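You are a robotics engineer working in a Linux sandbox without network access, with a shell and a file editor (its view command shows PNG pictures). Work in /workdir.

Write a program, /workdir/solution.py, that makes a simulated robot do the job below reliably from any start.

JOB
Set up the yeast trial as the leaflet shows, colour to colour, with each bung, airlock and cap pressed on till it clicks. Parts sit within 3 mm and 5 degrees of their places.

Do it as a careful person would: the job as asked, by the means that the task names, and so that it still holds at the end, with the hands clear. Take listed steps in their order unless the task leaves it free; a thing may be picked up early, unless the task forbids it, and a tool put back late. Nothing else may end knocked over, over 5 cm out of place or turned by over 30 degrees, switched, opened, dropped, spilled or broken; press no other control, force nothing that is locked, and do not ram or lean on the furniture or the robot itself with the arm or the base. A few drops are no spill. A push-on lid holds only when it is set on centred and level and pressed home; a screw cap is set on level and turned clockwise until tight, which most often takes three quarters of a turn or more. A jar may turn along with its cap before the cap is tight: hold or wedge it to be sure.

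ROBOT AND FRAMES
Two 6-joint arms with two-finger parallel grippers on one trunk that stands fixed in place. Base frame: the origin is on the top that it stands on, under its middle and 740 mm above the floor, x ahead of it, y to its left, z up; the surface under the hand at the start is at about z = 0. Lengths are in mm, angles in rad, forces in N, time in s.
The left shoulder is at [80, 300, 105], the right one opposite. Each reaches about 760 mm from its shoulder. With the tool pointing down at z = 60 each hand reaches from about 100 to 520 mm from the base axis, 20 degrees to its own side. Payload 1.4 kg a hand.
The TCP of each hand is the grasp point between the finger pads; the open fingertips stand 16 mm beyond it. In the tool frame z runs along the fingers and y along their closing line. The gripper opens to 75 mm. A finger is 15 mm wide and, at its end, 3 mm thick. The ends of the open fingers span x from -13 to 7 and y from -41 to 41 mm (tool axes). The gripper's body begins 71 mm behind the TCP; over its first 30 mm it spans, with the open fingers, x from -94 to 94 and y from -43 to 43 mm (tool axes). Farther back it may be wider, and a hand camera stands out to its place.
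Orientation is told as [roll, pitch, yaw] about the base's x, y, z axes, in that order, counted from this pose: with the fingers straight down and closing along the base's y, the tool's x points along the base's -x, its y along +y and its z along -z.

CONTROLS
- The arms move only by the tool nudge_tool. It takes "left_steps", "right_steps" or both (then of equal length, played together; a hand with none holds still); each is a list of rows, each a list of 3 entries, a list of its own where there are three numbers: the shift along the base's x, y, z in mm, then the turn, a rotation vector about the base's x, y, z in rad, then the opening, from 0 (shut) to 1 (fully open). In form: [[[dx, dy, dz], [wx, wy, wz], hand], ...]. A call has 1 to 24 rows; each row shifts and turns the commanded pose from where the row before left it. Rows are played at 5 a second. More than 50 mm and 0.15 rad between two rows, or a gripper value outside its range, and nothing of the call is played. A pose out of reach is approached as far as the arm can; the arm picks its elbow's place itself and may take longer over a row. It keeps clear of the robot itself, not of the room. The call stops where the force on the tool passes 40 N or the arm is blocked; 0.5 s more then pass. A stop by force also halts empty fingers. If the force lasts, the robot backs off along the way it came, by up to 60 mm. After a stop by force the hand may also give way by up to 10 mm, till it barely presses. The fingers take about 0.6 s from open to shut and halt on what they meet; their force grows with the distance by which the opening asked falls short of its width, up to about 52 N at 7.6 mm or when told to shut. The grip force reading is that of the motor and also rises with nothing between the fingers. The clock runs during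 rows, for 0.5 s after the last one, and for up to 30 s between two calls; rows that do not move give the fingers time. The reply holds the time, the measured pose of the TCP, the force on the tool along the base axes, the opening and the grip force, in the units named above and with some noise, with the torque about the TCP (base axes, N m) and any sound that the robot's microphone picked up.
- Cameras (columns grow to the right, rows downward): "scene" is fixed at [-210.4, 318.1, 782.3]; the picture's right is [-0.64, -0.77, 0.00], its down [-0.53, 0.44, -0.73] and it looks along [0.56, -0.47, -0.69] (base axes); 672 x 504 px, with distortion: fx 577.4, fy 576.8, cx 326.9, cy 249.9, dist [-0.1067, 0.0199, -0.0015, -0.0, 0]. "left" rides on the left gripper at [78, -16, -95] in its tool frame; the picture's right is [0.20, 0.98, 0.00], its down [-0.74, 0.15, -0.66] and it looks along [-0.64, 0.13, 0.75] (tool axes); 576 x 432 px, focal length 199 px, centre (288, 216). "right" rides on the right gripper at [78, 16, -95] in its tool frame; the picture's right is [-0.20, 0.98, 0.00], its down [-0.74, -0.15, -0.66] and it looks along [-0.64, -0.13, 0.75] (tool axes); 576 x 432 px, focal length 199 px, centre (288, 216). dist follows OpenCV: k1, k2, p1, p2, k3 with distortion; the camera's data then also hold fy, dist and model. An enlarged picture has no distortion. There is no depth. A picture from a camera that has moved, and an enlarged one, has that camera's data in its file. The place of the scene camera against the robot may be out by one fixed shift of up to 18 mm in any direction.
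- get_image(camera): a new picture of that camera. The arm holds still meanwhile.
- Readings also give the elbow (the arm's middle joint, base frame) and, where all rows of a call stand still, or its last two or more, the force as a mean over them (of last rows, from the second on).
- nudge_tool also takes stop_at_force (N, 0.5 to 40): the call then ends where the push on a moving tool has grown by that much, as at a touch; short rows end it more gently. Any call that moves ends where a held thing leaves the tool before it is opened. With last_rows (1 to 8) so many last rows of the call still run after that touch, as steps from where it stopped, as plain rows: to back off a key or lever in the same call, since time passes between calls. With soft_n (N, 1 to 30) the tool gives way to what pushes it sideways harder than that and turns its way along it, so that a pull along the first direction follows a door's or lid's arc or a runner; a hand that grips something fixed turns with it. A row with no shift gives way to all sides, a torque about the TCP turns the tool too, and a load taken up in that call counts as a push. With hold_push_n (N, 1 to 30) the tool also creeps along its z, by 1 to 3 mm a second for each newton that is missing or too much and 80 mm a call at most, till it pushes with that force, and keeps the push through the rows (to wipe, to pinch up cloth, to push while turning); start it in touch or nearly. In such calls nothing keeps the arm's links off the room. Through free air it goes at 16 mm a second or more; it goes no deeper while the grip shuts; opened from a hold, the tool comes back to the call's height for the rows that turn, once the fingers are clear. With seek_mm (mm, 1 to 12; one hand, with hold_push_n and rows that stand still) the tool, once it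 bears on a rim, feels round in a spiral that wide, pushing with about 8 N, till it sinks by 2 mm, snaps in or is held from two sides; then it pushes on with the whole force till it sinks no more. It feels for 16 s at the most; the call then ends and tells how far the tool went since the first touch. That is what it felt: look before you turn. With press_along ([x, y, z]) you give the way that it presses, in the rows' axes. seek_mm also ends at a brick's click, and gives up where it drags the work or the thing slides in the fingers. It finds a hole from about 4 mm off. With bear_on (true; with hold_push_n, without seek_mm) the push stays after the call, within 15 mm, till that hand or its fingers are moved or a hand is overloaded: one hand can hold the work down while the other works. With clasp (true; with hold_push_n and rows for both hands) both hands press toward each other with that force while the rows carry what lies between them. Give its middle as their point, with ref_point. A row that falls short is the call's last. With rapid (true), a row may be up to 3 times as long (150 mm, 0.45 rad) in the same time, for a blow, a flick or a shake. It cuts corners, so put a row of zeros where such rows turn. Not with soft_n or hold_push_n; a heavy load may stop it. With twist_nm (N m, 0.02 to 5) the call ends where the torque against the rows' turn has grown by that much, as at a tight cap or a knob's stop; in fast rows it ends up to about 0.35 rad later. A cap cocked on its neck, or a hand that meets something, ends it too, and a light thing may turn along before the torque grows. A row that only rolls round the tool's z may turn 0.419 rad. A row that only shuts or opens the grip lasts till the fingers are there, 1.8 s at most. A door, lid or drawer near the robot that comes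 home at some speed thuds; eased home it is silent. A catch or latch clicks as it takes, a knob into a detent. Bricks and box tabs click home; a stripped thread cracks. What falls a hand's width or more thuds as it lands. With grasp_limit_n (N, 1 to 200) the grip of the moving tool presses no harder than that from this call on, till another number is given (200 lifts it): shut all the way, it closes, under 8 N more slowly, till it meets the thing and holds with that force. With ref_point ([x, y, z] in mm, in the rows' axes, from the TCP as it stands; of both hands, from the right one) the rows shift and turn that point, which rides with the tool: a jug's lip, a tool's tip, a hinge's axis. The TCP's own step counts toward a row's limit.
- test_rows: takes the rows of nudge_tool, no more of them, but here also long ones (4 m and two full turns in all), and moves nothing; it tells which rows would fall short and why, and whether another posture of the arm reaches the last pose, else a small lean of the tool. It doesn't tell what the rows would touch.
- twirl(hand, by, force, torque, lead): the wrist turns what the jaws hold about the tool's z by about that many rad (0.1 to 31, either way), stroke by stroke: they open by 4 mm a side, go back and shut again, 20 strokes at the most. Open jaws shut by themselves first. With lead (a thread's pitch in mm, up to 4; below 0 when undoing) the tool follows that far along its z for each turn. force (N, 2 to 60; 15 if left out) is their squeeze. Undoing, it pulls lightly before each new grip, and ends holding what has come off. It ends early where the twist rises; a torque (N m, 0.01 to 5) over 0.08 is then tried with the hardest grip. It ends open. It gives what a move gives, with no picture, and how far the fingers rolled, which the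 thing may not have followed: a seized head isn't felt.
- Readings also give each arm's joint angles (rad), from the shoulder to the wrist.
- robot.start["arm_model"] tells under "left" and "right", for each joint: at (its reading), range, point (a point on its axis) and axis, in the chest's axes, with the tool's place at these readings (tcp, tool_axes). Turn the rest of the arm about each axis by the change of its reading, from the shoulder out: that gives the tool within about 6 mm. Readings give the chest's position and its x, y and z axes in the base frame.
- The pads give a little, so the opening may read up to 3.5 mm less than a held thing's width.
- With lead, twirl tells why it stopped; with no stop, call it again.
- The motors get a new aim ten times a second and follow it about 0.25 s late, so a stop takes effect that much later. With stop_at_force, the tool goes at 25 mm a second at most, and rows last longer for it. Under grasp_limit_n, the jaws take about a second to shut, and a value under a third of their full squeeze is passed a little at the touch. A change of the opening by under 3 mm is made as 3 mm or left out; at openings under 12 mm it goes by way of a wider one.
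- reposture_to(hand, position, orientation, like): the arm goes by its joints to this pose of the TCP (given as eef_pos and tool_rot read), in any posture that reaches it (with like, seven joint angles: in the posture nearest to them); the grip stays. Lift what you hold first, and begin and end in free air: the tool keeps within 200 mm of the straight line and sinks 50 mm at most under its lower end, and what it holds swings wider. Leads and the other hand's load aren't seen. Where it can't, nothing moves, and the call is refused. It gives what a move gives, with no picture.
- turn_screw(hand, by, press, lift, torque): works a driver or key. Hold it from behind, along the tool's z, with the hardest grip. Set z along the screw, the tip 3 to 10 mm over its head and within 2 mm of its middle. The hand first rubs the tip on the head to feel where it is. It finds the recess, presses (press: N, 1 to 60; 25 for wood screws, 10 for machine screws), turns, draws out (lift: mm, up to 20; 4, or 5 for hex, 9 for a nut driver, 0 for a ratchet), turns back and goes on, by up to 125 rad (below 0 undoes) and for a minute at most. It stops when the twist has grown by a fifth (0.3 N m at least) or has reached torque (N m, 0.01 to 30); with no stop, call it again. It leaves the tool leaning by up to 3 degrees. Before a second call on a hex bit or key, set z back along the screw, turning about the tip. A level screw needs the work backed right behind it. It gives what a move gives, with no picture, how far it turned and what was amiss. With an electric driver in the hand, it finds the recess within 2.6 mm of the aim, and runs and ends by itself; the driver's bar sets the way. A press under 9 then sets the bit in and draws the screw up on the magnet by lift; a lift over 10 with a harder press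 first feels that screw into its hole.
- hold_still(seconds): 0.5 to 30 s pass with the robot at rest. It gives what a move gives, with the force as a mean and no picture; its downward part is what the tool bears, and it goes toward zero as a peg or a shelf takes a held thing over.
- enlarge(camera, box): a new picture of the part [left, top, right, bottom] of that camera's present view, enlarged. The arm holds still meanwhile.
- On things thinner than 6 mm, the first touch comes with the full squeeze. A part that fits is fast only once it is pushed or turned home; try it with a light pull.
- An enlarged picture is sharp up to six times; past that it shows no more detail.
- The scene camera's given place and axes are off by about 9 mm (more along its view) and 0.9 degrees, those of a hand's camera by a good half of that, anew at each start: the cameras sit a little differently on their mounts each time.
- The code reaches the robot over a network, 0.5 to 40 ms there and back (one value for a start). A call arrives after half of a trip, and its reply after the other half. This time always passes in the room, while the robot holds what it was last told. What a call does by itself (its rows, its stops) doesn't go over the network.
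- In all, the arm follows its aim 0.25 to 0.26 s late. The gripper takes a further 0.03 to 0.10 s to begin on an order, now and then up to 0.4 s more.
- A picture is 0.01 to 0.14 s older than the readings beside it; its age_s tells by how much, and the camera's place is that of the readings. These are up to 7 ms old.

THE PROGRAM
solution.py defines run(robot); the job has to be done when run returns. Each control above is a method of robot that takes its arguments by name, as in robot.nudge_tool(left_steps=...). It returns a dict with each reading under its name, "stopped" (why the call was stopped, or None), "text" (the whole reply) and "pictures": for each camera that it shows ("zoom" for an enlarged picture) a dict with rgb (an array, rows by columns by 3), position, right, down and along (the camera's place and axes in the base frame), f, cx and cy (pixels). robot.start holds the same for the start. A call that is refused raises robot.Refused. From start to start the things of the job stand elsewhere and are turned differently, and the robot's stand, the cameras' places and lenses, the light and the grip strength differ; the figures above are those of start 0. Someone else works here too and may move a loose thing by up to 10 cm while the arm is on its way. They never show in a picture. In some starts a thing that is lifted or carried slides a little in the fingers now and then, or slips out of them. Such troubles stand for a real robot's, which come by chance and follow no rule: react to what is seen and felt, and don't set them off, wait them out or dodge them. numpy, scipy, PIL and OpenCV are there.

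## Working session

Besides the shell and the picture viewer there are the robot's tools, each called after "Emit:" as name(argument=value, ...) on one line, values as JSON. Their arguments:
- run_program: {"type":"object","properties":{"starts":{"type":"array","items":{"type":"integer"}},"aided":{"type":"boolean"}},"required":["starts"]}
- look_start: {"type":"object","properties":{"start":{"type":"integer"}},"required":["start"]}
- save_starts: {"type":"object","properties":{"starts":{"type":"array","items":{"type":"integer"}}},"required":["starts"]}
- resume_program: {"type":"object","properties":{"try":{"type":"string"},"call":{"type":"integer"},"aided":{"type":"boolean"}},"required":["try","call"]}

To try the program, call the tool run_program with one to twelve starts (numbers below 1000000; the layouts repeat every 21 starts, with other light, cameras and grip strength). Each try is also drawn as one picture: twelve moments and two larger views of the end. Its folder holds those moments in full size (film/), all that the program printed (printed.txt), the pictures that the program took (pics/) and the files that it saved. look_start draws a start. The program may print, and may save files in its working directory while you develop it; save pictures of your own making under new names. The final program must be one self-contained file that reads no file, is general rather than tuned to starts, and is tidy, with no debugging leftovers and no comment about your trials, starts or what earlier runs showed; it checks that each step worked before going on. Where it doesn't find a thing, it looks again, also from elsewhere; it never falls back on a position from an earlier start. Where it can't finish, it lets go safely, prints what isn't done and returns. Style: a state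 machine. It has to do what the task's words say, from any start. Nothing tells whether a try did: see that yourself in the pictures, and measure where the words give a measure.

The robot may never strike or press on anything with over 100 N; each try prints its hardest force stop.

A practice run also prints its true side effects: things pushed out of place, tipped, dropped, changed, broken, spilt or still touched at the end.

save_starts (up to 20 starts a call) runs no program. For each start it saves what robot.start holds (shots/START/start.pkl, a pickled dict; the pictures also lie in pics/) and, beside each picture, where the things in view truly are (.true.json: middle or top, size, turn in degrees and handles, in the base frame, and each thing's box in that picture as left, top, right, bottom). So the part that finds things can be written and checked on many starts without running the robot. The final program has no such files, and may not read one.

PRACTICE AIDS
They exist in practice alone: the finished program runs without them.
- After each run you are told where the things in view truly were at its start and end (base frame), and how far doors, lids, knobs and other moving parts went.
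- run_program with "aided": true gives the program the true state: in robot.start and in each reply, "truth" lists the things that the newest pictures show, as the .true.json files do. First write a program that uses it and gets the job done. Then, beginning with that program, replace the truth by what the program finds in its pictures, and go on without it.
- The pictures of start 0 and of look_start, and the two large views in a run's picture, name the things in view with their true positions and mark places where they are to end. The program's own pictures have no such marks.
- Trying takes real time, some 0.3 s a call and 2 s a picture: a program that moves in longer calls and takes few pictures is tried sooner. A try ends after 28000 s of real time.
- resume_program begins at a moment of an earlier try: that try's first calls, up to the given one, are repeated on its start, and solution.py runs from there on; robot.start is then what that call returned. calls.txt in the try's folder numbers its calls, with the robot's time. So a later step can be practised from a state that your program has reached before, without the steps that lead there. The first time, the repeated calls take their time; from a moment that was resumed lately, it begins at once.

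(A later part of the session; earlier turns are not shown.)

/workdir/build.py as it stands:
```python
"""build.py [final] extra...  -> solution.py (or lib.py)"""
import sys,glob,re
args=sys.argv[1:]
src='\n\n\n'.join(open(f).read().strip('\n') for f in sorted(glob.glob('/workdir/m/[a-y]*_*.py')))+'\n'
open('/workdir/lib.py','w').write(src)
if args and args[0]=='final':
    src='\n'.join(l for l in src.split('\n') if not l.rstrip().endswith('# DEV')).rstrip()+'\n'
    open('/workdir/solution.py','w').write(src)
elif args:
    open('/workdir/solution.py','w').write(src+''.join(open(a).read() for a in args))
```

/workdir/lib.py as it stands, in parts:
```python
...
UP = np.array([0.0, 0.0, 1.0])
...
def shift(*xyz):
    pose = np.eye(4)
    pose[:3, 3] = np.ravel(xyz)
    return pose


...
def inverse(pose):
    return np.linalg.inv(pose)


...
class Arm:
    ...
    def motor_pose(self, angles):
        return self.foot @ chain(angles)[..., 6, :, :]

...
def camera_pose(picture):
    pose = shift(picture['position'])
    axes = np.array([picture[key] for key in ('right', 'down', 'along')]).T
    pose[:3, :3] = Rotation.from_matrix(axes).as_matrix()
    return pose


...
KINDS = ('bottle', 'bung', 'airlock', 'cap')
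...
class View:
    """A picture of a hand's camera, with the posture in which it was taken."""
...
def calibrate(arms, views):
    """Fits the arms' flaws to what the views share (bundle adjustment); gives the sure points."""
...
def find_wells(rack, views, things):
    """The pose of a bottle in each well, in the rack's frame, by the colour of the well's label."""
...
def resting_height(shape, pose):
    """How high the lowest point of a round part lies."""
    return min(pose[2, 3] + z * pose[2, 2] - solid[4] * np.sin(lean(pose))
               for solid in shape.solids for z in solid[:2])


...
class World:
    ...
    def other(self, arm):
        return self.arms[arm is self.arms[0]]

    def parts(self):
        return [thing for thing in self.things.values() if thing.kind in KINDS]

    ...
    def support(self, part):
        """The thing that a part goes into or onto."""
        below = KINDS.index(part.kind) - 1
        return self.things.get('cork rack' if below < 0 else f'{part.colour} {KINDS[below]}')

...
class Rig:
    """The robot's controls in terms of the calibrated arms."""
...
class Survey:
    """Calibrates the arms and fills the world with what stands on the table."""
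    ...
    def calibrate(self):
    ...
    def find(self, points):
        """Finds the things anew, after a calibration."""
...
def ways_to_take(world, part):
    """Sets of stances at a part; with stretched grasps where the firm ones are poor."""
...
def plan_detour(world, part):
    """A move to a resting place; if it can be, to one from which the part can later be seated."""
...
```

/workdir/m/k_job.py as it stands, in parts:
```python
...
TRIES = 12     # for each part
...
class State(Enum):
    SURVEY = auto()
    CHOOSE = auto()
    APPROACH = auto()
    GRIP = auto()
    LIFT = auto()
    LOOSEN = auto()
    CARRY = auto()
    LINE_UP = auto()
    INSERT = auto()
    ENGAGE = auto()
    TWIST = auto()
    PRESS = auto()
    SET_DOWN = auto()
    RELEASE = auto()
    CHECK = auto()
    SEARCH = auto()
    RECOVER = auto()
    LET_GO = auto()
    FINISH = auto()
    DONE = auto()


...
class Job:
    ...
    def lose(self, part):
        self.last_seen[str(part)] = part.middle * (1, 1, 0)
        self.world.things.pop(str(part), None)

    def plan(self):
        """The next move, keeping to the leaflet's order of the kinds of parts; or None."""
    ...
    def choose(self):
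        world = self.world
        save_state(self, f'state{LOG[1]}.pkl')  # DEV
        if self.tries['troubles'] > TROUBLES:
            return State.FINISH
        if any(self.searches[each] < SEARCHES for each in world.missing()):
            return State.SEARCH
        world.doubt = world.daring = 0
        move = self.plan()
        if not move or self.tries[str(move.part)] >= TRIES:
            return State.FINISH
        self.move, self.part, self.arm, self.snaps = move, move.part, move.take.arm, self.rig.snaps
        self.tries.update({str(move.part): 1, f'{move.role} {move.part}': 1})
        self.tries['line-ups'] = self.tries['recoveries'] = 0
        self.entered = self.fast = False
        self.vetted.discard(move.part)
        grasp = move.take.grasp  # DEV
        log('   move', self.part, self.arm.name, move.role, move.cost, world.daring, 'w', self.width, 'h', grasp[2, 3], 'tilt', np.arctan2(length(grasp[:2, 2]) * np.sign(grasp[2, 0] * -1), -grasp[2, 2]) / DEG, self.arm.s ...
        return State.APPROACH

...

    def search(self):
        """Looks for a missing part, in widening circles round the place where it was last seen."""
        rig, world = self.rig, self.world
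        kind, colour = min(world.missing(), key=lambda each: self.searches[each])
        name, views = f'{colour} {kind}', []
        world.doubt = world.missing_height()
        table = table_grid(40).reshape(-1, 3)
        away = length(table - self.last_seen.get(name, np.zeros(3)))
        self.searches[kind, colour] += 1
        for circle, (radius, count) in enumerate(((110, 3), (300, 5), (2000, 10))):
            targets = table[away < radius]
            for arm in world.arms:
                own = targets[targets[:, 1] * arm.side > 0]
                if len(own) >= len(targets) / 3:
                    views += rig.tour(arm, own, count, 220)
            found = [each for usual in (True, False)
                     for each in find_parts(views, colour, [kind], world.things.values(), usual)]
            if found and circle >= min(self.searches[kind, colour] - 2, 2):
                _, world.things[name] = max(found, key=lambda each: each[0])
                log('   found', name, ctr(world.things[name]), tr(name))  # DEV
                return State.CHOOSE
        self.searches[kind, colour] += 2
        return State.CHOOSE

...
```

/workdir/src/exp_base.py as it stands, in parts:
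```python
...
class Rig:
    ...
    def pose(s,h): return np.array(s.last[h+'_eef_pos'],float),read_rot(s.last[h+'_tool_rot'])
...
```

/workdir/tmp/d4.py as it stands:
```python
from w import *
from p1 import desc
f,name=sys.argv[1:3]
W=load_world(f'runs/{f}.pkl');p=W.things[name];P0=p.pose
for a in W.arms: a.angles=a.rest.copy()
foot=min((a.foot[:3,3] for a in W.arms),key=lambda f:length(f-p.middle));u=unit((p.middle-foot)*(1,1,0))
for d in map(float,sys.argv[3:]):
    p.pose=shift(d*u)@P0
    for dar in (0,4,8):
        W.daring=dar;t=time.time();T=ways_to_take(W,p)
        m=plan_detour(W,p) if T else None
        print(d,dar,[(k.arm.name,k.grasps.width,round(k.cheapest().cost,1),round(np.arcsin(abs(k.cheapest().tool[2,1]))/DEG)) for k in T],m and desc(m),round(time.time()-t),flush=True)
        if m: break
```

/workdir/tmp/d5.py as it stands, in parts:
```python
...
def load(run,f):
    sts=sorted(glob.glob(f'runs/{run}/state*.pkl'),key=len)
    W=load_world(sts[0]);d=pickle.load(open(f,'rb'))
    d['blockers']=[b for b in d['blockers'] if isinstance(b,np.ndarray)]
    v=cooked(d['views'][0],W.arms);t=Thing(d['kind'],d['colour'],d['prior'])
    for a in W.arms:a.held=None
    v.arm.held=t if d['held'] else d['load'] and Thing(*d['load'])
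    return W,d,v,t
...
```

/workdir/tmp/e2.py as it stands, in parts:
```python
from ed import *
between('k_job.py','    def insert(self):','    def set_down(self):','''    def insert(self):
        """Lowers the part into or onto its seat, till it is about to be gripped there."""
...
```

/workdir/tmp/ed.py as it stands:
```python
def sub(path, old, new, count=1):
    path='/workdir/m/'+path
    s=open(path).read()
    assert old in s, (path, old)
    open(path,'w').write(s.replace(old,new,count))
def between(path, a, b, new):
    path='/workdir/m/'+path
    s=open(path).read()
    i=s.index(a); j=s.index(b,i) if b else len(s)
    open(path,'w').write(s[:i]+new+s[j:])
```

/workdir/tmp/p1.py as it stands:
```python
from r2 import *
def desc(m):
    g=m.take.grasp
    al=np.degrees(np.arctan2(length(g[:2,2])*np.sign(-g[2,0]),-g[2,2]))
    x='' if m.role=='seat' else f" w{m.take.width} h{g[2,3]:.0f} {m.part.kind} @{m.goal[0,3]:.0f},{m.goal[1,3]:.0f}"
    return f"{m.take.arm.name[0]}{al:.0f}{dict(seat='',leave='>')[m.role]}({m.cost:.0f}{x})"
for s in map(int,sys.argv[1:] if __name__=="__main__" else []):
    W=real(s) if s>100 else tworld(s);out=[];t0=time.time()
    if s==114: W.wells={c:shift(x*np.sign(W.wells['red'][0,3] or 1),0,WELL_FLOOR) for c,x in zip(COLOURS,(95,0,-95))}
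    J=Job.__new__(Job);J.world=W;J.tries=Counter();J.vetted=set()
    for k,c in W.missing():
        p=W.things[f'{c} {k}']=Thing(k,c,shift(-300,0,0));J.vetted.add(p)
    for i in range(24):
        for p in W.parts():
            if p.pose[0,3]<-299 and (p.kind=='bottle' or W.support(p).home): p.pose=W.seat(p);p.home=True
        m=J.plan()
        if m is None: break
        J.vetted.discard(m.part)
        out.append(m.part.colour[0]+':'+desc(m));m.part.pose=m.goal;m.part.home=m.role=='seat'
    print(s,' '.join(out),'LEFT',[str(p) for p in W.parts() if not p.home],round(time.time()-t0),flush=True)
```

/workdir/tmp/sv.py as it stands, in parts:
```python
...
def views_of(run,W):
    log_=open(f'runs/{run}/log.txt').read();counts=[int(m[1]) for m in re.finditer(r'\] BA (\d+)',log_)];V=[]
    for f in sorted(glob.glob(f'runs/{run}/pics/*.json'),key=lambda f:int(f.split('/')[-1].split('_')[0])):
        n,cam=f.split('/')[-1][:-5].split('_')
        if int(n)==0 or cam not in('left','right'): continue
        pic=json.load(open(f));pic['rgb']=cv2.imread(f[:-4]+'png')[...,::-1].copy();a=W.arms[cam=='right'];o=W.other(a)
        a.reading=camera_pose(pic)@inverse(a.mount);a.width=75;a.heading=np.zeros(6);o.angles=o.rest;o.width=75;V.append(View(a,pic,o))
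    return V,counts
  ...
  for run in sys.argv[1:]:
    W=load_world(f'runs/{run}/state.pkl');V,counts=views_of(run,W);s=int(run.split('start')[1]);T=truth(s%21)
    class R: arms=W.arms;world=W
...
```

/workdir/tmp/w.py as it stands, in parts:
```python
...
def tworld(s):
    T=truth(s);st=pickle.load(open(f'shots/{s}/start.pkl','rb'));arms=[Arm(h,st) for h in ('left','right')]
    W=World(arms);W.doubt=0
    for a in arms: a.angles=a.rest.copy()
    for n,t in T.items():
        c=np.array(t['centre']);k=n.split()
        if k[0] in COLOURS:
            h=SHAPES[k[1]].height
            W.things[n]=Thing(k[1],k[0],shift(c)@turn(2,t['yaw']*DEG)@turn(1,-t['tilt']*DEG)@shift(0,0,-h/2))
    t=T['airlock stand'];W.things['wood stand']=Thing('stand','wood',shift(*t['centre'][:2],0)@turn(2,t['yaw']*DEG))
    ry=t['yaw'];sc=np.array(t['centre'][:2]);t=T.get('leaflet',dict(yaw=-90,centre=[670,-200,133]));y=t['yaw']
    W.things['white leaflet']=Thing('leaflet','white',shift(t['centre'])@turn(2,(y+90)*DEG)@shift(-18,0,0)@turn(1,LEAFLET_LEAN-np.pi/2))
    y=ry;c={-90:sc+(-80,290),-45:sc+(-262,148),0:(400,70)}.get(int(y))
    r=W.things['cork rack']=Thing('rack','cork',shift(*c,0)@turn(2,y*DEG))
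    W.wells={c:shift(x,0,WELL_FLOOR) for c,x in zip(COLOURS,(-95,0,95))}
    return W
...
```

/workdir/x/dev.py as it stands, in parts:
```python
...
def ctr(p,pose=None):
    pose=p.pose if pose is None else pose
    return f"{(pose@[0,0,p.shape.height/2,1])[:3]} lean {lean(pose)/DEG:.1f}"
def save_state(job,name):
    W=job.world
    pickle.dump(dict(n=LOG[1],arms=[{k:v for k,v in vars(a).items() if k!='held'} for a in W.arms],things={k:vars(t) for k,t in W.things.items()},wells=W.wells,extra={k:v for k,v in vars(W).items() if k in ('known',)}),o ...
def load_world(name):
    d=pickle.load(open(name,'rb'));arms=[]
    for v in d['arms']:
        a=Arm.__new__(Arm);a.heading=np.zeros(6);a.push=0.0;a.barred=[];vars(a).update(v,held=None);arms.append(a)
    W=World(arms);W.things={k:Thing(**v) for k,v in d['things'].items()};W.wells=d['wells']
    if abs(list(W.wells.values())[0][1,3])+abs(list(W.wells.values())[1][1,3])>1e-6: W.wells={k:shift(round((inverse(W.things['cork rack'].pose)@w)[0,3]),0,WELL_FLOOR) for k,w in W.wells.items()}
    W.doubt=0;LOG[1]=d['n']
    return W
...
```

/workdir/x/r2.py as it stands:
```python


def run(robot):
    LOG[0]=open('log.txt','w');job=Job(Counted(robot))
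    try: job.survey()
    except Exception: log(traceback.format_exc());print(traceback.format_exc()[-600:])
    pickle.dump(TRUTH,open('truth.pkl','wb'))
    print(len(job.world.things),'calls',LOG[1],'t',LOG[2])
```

```bash
cd /workdir && cat tmp/dv.py | head -60; ls shots | tr '\n' ' '; ls runs/041_start1184/pics | grep -c json
```

```text
from lib import *
exec(open('x/dev.py').read())
import glob,json,sys
def load(run):
    d=pickle.load(open(run+'/survey.pkl','rb'));arms=[Arm(h,d['start']) for h in ('left','right')]
    return d,arms,[cooked(r,arms) for r in d['views']]
def truth(s):
    T={}
    for f in glob.glob(f'shots/{s%21}/pics/*.true.json'):
        for t in json.load(open(f))['things']: T[t['name'].replace('trial ','').replace('dust ','')]=t
    return T
def sheet(ims,cols,f='tmp/a.png'):
    ims=list(ims);ims+=[ims[0]*0]*(-len(ims)%cols);cv2.imwrite(f,np.vstack([np.hstack(ims[i:i+cols]) for i in range(0,len(ims),cols)]))
import lib
for _n in ('log','trace','shot','tr','ctr'): setattr(lib,_n,globals()[_n])
def fitfile(run,pat,state=None):
    W=load_world(state or open('resume.txt').read().strip());out=[]
    for f in sorted(glob.glob(f'runs/{run}/fits/{pat}.pkl')):
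        d=pickle.load(open(f,'rb'));t=Thing(d['kind'],d['colour'],d['prior']);V=[cooked(r,W.arms) for r in d['views']]
        d['n']=int(f.split('/')[-1][:4]);d['tool']=V[0].arm.tool();out.append((d,t,V))
    return W,out
def setup(d,t,V):
    v=V[-1];v.arm.held=t if d['held'] else (d.get('load') and Thing(*d['load'])) or None
    v.arm.angles=v.arm.motor_angles(v.reading)
    B=[Thing(*b) for b in d['blockers']] if 'blockers' in d else [v.arm.held] if v.arm.held and not d['held'] else []
    sp=(IN_HAND,d['tool'][:3,:3]) if d['held'] else (IN_STACK,np.eye(3)) if t.pose[2,3]>5 and lean(t.pose)<.3 else (AT_REST,np.eye(3))
    return v,sp,B
0 1 10 11 12 13 14 15 16 17 18 19 2 3 4 5 6 7 8 9 146
```

Emit:
save_starts(starts=[1184])

```text
shots/1184: start.pkl, pics/000_scene.true.json, pics/000_right.true.json, pics/000_left.true.json
```

```bash
cd /workdir && cat > tmp/replay.py <<'EOF'
# rebuild the survey of a final-build run from its pictures
from w import *
from p1 import desc
from PIL import Image
run,s=sys.argv[1:3]
st=pickle.load(open(f'shots/{s}/start.pkl','rb'))
class R: start=st
import lib
lib.log=lambda *a:print(*[str(x)[:150] for x in a])
rig=Rig(R());S=Survey(rig);W=rig.world
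files=[f for f in sorted(glob.glob(f'runs/{run}/pics/*.json')) if not f.split('/')[-1].startswith('000') and f.endswith(('left.json','right.json'))]
for a in rig.arms: a.angles=a.rest.copy();a.reading=a.motor_pose(a.rest)
def add(fs):
    for f in fs:
        P=json.load(open(f));P['rgb']=np.array(Image.open(f[:-4]+'png').convert('RGB'));a=rig.arms['right' in f.split('/')[-1]]
        a.reading=camera_pose(P)@inverse(a.mount);S.views.append(View(a,P,W.other(a)))
add(files[:24]);S.find(S.calibrate())
add(files[24:44]);S.find(S.calibrate())
W.wells=find_wells(W.things['cork rack'],S.views,W.things.values());W.doubt=0
for t in W.things.values(): print(t,ctr(t),t.pose[:3,2].round(2))
class J: world=W;rig=rig
save_state(J,f'runs/{run}/state.pkl')
EOF
sed -n 1,60p x/dev.py | grep -n -A12 "def save_state"; ./py tmp/replay.py 041_start1184 1184 2>&1 | tail -22
```

```text
56:def save_state(job,name):
57-    W=job.world
58-    pickle.dump(dict(n=LOG[1],arms=[{k:v for k,v in vars(a).items() if k!='held'} for a in W.arms],things={k:vars(t) for k,t in W.things.items()},wells=W.wells,extra={k:v for k,v in vars(W).items() if k in ('known',)}),open(name,'wb'))
59-def load_world(name):
60-    d=pickle.load(open(name,'rb'));arms=[]
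stand 0.71 0.92
red True [('bottle', 173.0, 25.0, 61.0, 0.88), ('bung', 765.0, 243.0, 8.0, 0.46), ('bung', 90.0, -76.0, 21.0, 1.0), ('bung', 418.0, 694.0, 23.0, 0.46), ('airlo
yellow True [('bottle', 7.0, 164.0, 60.0, 0.89), ('bottle', 7.0, 164.0, 60.0, 0.89), ('bung', 260.0, -140.0, 22.0, 0.96), ('airlock', 734.0, -67.0, 14.0, 0.69), (
blue True [('bottle', 367.0, -39.0, 60.0, 0.88), ('bung', 343.0, 225.0, 21.0, 1.0), ('airlock', 414.0, -126.0, 17.0, 0.84), ('cap', 583.0, -34.0, 8.0, 1.0)]
level [ 0.1 -0.1 -0.7] [ 0.2  0.2  0.5 -0.7 -0.4 -0.2  0.2 -0.1  0.1  0.2 -0.1]
labels -1 [[9.0, 0.0, 0.0], [0.0, 5.2, 0.0], [0.0, 0.0, 12.4]]
labels 1 [[0.0, 0.0, 0.0], [0.0, 0.0, 0.0], [0.0, 0.0, 0.0]]
white leaflet [411.  349.9 132.3] lean 60.0 [ 0.  -0.9  0.5]
cork rack [410.1  69.3  20.2] lean 0.0 [0. 0. 1.]
wood stand [699.8 149.7  14.2] lean 0.0 [0. 0. 1.]
red bottle [173.4  25.2  64.4] lean 0.0 [-0. -0.  1.]
red bung [ 89.9 -75.8  13.4] lean 0.0 [-0.  0.  1.]
red airlock [508.6 199.5  15.7] lean 90.0 [ 0.8 -0.7 -0. ]
red cap [765.8 244.    7.5] lean 0.0 [0. 0. 1.]
yellow bottle [  7.1 164.2  63.8] lean 0.0 [-0.  0.  1.]
yellow bung [ 260.  -140.2   14.2] lean 0.0 [0. 0. 1.]
yellow airlock [727.5 -57.5  14. ] lean 90.0 [ 0.6 -0.8 -0. ]
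yellow cap [483.1 -40.8   7.5] lean 0.0 [0. 0. 1.]
blue bottle [367.1 -39.1  64. ] lean 0.0 [-0. -0.  1.]
blue bung [342.5 225.5  14.3] lean 0.0 [-0.  0.  1.]
blue airlock [ 425.4 -131.    16.1] lean 90.0 [-0.9  0.4 -0. ]
blue cap [582.7 -34.5   7.8] lean 0.0 [0. 0. 1.]
```

```bash
cd /workdir && ./py tmp/d4.py 041_start1184/state "yellow airlock" 0 10; ./py tmp/d3.py 041_start1184/state "yellow airlock" | grep -A3 " 9 "
```

```text
0.0 0 [('left', 9, np.float64(21.2), 30), ('right', 9, np.float64(23.7), 32)] l138>(21 w9 h-3 airlock @318,-202) 16
10.0 0 [('right', 9, np.float64(24.2), 32)] r122>(22 w9 h-1 airlock @318,-278) 14
      left 9 628 ik 4802 lee 8867 2333 [ 0.6 -0.5 -0.8 -0.8 -1.1]
         q [-29.5  75.  -65.3  24.5  -1.2  41.7] table 0.6 ball 158 159 things [6.8] way [6.  6.  6.  6.  5.4]
         q [-28.2  74.  -63.4  25.2  -8.4  55. ] table -0.5 ball 77 159 things [2.2] way [2.2 5.8 6.  6.  6. ]
         q [-28.   75.4 -65.3  24.4 -10.2  54.9] table -0.8 ball 77 159 things [5.1] way [2.8 4.6 6.  6.  6. ]
--
      right 9 628 ik 182 lee 4381 107 [ 2.1  0.2 -0.3 -0.6 -0.7]
         q [ 27.2  74.  -63.8  31.8 -28.3  57.8] table 2.1 ball 77 159 things [2.9] way [-1.2 -3.1 -0.1  6.   6. ]
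         q [ 23.8  72.1 -61.3  32.  -15.2  58.9] table 0.8 ball 77 159 things [0.2] way [3.2 6.  6.  6.  6. ]
         q [ 25.9  66.3 -46.3  18.6 -23.6  58.8] table -0.3 ball 77 159 things [-0.3] way [-0.1  3.4  6.   6.   6. ]
```

```bash
cd /workdir && cat > tmp/e.py <<'EOF'
from ed import *
f='k_job.py'
between(f,"""        world.doubt = world.daring = 0
        move = self.plan()""","""        self.move, self.part, self.arm""","""        world.doubt = world.daring = 0
        for part in world.parts():  # what seems to be sunk into the table lies on it
            part.pose = shift(max(0, -resting_height(part.shape, part.pose)) * UP) @ part.pose
        move = self.plan()
        if not move or self.tries[str(move.part)] >= TRIES:
            return State.DOUBT
""")
sub(f,"""    SEARCH = auto()
""","""    DOUBT = auto()
    SEARCH = auto()
""")
sub(f,'''    def search(self):''','''    def doubt(self):
        """With no move left, the parts that are not home may have been seen amiss."""
        for part in sorted(self.world.parts(), key=lambda part: KINDS.index(part.kind)):
            if not part.home and self.searches[part.kind, part.colour] < 2:
                self.lose(part)
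                return State.SEARCH
        return State.FINISH

    def search(self):''')
EOF
PYTHONPATH=tmp python3 tmp/e.py && python3 build.py x/dev.py x/r1.py && python3 build.py && cat > tmp/d5.py <<'EOF'
from w import *
from p1 import desc
W=load_world(f'runs/041_start1184/state.pkl');p=W.things['yellow airlock'];P0=p.pose
for a in W.arms: a.angles=a.rest.copy()
for dz in (3,-3,-6):
    p.pose=shift(0,0,dz)@P0
    for dar in (0,4,8):
        W.daring=dar;T=ways_to_take(W,p);m=plan_detour(W,p) if T else None
        print(dz,dar,m and desc(m),flush=True)
        if m: break
EOF
./py tmp/d5.py & ./py tmp/fake.py 0.1 1184 1052; wait
```

```text
3 0 l136>(18 w9 h-3 airlock @318,-202)
-3 0 None
-3 4 r-88>(22 w9 h8 airlock @340,-284)
-6 0 None
-6 4 None
041_start118 0.1 home 12 498 79 {'did not come away': 2, 'arm was stopped on its way': 4, 'is not where it was': 2} 
-6 8 None
042_start105 0.1 home 12 614 76 {'fingers missed': 2, 'arm would fall short': 2, 'arm was stopped on its way': 3, 'hand met something': 1, 'is not where it was': 3} 
```

```bash
cd /workdir && cat runs/041_start1008/printed.txt | cut -c1-150; grep -E "TROUBLE|BARRED|move " runs/042_start1008/log.txt | cut -c1-330
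```

```text
APPROACH: the red airlock is not where it was
GRIP: the fingers missed the blue cap
APPROACH: the right arm would fall short
APPROACH: the right arm finds no free way
APPROACH: the right arm would fall short
APPROACH: the right arm would fall short
APPROACH: the right arm would fall short
APPROACH: the right arm would fall short
APPROACH: the right arm would fall short
APPROACH: the right arm would fall short
APPROACH: the right arm would fall short
APPROACH: the right arm would fall short
APPROACH: the right arm would fall short
APPROACH: the right arm would fall short
GRIP: the right arm would fall short
APPROACH: the right arm would fall short
GRIP: the fingers missed the blue cap
The yeast trial is set up.
[168 237s]    move red airlock right leave 12.94 0 w 34 h 37.6 tilt -100.0 [11.3 -0.1 41.2 58.9 -2.9 12.8] [378.1  38. ]
[199 297s]    move blue cap right leave 13.79 0 w 41 h 33.17 tilt -22.0 [-74.4  -4.1  47.1  64.7   8.9  25.5] [160.  30.]
[210 317s] BARRED right 6 right hand would fall short: row 5 (row 5: the arm would meet the robot's body; short by 5.0 mm and 0.0 rad; no clear posture reaches the last pose from here; it does with the tool turned by [0.052, 0.244, 0.087] rad about the bas [-74.2  -3.6  47.1  63.8  10.1  25.9]
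[210 317s] TROUBLE the right arm would fall short
[212 319s]    move blue cap right leave 15.0 0 w 41 h 33.1 tilt -14.0 [-66.3 -10.6  49.   62.5   4.9  22.3] [160.  30.]
[239 348s]    move red bottle right seat 1.54 0 w 35 h 123.72 tilt 40.0 [27.   9.4 10.2 28.3 -0.9  1.9] [ 371.  -104.4]
[279 387s]    move yellow bottle right seat 1.61 0 w 35 h 124.56 tilt 30.0 [ 60.6 -29.1  37.2  50.2  -4.8  10.8] [ 370.4 -199.4]
[321 429s]    move blue bottle right seat 1.71 0 w 35 h 122.73 tilt 50.0 [ 43.9  34.4 -19.3  22.3  -0.3   1.2] [ 369.7 -294.4]
[359 469s]    move red bung right seat 3.13 0 w 38 h 31.4 tilt 20.0 [ 67.6  33.   -9.6  52.3 -14.8  53.3] [ 368.6 -105.8]
[407 520s]    move blue bung right seat 3.18 0 w 38 h 31.4 tilt 20.0 [ 37.6  52.3 -41.2  57.8  -5.3  17.9] [ 367.3 -295.9]
[461 576s]    move yellow bung left seat 4.94 0 w 38 h 28.43 tilt 50.0 [-14.8  50.1 -23.1  14.3 -11.4   8.8] [ 367.4 -198.3]
[523 641s]    move blue airlock right seat 4.01 0 w 34 h 57.0 tilt 90.0 [-61.4  -5.   42.6  50.4  -1.1 -89.2] [ 367.8 -295.1]
[577 704s]    move yellow airlock right seat 4.02 0 w 34 h 57.0 tilt 90.0 [-12.1 -11.8  48.9  51.7  -0.  -94.4] [ 369.4 -197.9]
[634 768s]    move red airlock right seat 4.1 0 w 34 h 57.0 tilt 90.0 [ 60.8  41.5 -20.   66.    0.5 -90.5] [ 370.4 -103.9]
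[683 822s]    move red cap right seat 3.53 0 w 41 h 20.89 tilt 30.0 [ -3.6  22.5  12.4  33.8  23.6 -48.4] [ 370.9 -104.8]
[733 877s]    move yellow cap right seat 3.56 0 w 41 h 20.89 tilt 30.0 [-30.6  39.1 -12.5  31.4   0.1  -1.7] [ 371.6 -199.9]
[779 923s]    move blue cap right seat 4.74 0 w 41 h 20.89 tilt 30.0 [ 67.2   8.5  29.1  32.9  27.5 -55.4] [ 369.5 -294.2]
```

```bash
cd /workdir && grep -E "blue cap" runs/042_start1008/log.txt | head -24 | cut -c1-260; grep -h BARRED runs/0{3,4}*/log.txt | cut -c1-20,21-330 | sed 's/right hand would fall short//; s/left hand would fall short//' | cut -c1-120,225-330 | tail -40; ./py tmp/d3.py 042_start1008/state "blue cap"
```

```text
[168 237s] blue cap [ 140.3 -386.5    7.6] lean 0.0 T0:[141.0, -388.0, 8.0] tilt 0 yaw 52.0
[199 297s]    move blue cap right leave 13.79 0 w 41 h 33.17 tilt -22.0 [-74.4  -4.1  47.1  64.7   8.9  25.5] [160.  30.]
[199 297s] APPROACH blue cap
[206 315s]    measure blue cap 0.89 1.0 1.0 [ 140.4 -386.4    7. ] lean 0.3 d [-0.   0.1 -0.6] T0:[141.0, -388.0, 8.0] tilt 0 yaw 52.0
[209 317s]    measure blue cap 0.81 1.0 1.0 [ 140.8 -387.3    6.8] lean 0.4 d [ 0.5 -0.9 -0.2] T0:[141.0, -388.0, 8.0] tilt 0 yaw 52.0
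[209 317s] GRIP blue cap
[210 317s] RECOVER blue cap
[210 317s] LET_GO blue cap
[212 319s] CHOOSE blue cap
[212 319s]    move blue cap right leave 15.0 0 w 41 h 33.1 tilt -14.0 [-66.3 -10.6  49.   62.5   4.9  22.3] [160.  30.]
[212 319s] APPROACH blue cap
[217 326s]    measure blue cap 0.71 1.0 1.0 [ 139.9 -386.9    7.2] lean 0.2 d [-0.9  0.4  0.4] T0:[141.0, -388.0, 8.0] tilt 0 yaw 52.0
[220 328s]    measure blue cap 0.67 1.0 1.0 [ 140.6 -387.     7. ] lean 0.2 d [ 0.7 -0.1 -0.2] T0:[141.0, -388.0, 8.0] tilt 0 yaw 52.0
[220 328s] GRIP blue cap
[223 332s] LIFT blue cap
[226 333s]    measure blue cap 0.77 1.0 1.0 [ 140.6 -392.1   58.8] lean 0.4 d [-0.3  1.2  0.6] T0:[142.0, -394.0, 59.0] tilt 0 yaw 51.0
[226 333s] CARRY blue cap
[230 342s] SET_DOWN blue cap
[231 342s]    measure blue cap 0.76 1.0 1.0 [160.2  30.   32.8] lean 0.4 d [ 0.5  0.9 -0.6] T0:[157.0, 28.0, 34.0] tilt 0 yaw 118.0
[235 346s] RELEASE blue cap
[238 348s] CHECK blue cap
[239 348s]    measure blue cap 0.7 1.0 1.0 [158.1  29.2   7.6] lean 0.3 d [-1.9 -0.8 -0.4] T0:[157.0, 29.0, 8.0] tilt 0 yaw 118.0
[239 348s] CHOOSE blue cap
[779 923s]    move blue cap right seat 4.74 0 w 41 h 20.89 tilt 30.0 [ 67.2   8.5  29.1  32.9  27.5 -55.4] [ 369.5 -294.2]
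[904 1004s] BARRED right 3 : row 3 (row 3: joint 4 at its end (1 is at the shoulder); short by 4.0 mm and 0.0 rad; no cl about [ -2.6  -4.3 -18.8  87.9   7.  -16.7]
[1030 1150s] BARRED right 24 : row 23 (row 23: the arm can't take that pose from this posture; short by 10.0 mm and 0.010.14] ra [ 22.9  50.4 -55.3  64.4 -12.4  15.1]
[204 318s] BARRED right 5 : row 5 (row 5: the arm would meet the robot's body; short by 5.0 mm and 0.0 rad; no clear pos base [-77.   -4.5  48.4  63.3  11.   29. ]
[215 329s] BARRED right 5 : row 4, 5 (row 4: the arm would meet the robot's body; short by 5.0 mm and 0.0 rad; no clear the b [-72.6  -8.8  48.7  63.8   7.4  27.7]
[223 340s] BARRED right 3 : row 3 (row 3: the arm would meet the robot's body; short by 3.0 mm and 0.0 rad; no clear pose bas [-87.2  -3.5  45.4  69.6  14.7  29.5]
[231 348s] BARRED right 3 : row 2, 3 (row 2: the arm would meet the robot's body; short by 5.0 mm and 0.0 rad; no clear 
[575 673s] BARRED right 5 : row 4 (row 4: joint 4 at its end (1 is at the shoulder); short by 11.0 mm and 0.017 rad; no  abou [ 15.4  16.1 -19.3  88.   -4.1  51.3]
[917 1178s] BARRED right 25 : row 5, 6, 7 (row 5: joint 4 at its end (1 is at the shoulder); short by 4.0 mm and 0.017 r
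[210 317s] BARRED right 6 : row 5 (row 5: the arm would meet the robot's body; short by 5.0 mm and 0.0 rad; no clear pose bas [-74.2  -3.6  47.1  63.8  10.1  25.9]
042_start1008/state [ 140.3 -386.5    7.6] lean 0.0 [-0. -0.  1.]
    red airlock [ 211.6 -270.2   15.9] lean 90.0 [-0.  0. -1.]
    yellow airlock [ 249.8 -397.3   15.2] lean 90.0 [ 0.  0. -1.]
    blue airlock [ 123.6 -525.4   15.3] lean 90.0 [ 0.  0. -1.]
    blue cap [ 140.3 -386.5    7.6] lean 0.0 [ 1. -0.  0.]
[('right', np.float64(7.621306244889684))] True False 6.942635774612427
left flaws [-0.1  0.3 -1.1 -0.1 -0.3  0.7] [ 1.2  2.2 -4.4] [-0.  -1.1 -0. ]
      left 41 72 ik 441 lee 186 186 [-23.3 -23.3 -23.3 -23.3 -23.3]
         q [-76.6  71.1 -56.9  20.4 -32.2  18.9] table -23.3 ball 158 159 things [-10.3] way [-6.  -6.  -3.   1.4 -1.7]
         q [-77.7  66.3 -46.8  13.1 -26.2  14.3] table -23.3 ball 158 159 things [-10.3] way [-6.  -6.  -4.4 -4.4 -5.4]
         q [-79.   63.4 -40.9   8.4 -20.1  10.1] table -23.3 ball 158 159 things [-16.1] way [-6. -6. -6. -6. -6.]
      left 41 540 ik 3408 lee 1422 1422 [ -7.5  -7.6 -12.  -12.4 -12.7]
         q [-78.1  74.3 -67.4  31.9 -24.3  16.8] table -7.5 ball 158 159 things [-7.1] way [-6.  -4.1 -1.4 -2.7 -5.2]
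         q [-77.9  70.  -58.7  27.6 -24.5  17. ] table -7.6 ball 158 159 things [-6.4] way [-5.4 -4.2 -2.7 -2.6 -4.1]
         q [-78.2  72.9 -63.2  27.  -24.8  15.9] table -12.0 ball 158 159 things [-10.6] way [-6.  -5.4 -3.1 -2.3 -5. ]
right flaws [-0.2  0.4  0.2  1.3 -0.2  0.7] [ 8.7  0.8 -3.6] [-0.2 -1.3 -0. ]
      right 41 72 ik 4320 lee 1206 1206 [-2.7 -2.7 -3.1 -3.2 -3.2]
         q [-63.    0.4  45.3  62.    4.1  13.6] table 11.0 ball 21 159 things [-2.7] way [1.2 5.  5.6 6.  6. ]
         q [-65.8  -0.4  46.   61.7   5.1  16.6] table 11.0 ball 21 159 things [-2.7] way [0.3 6.  6.  6.  6. ]
         q [-63.    1.   45.8  60.9   4.1  13.6] table -1.0 ball 21 159 things [-3.1] way [-0.6  4.1  5.7  6.   6. ]
      right 41 540 ik 32400 lee 8727 8727 [4.1 4.  4.  3.8 3.8]
         q [-64.4   8.9  39.4  69.4   5.8  11.6] table 26.5 ball 60 159 things [4.1] way [6. 6. 6. 6. 6.]
         q [-74.4  -4.1  47.1  64.7   8.9  25.5] table 34.2 ball 42 159 things [4.] way [5.3 6.  6.  6.  6. ]
         q [-75.1  -1.9  46.3  65.4   9.5  24.5] table 32.8 ball 42 159 things [4.] way [6. 6. 6. 6. 6.]
```

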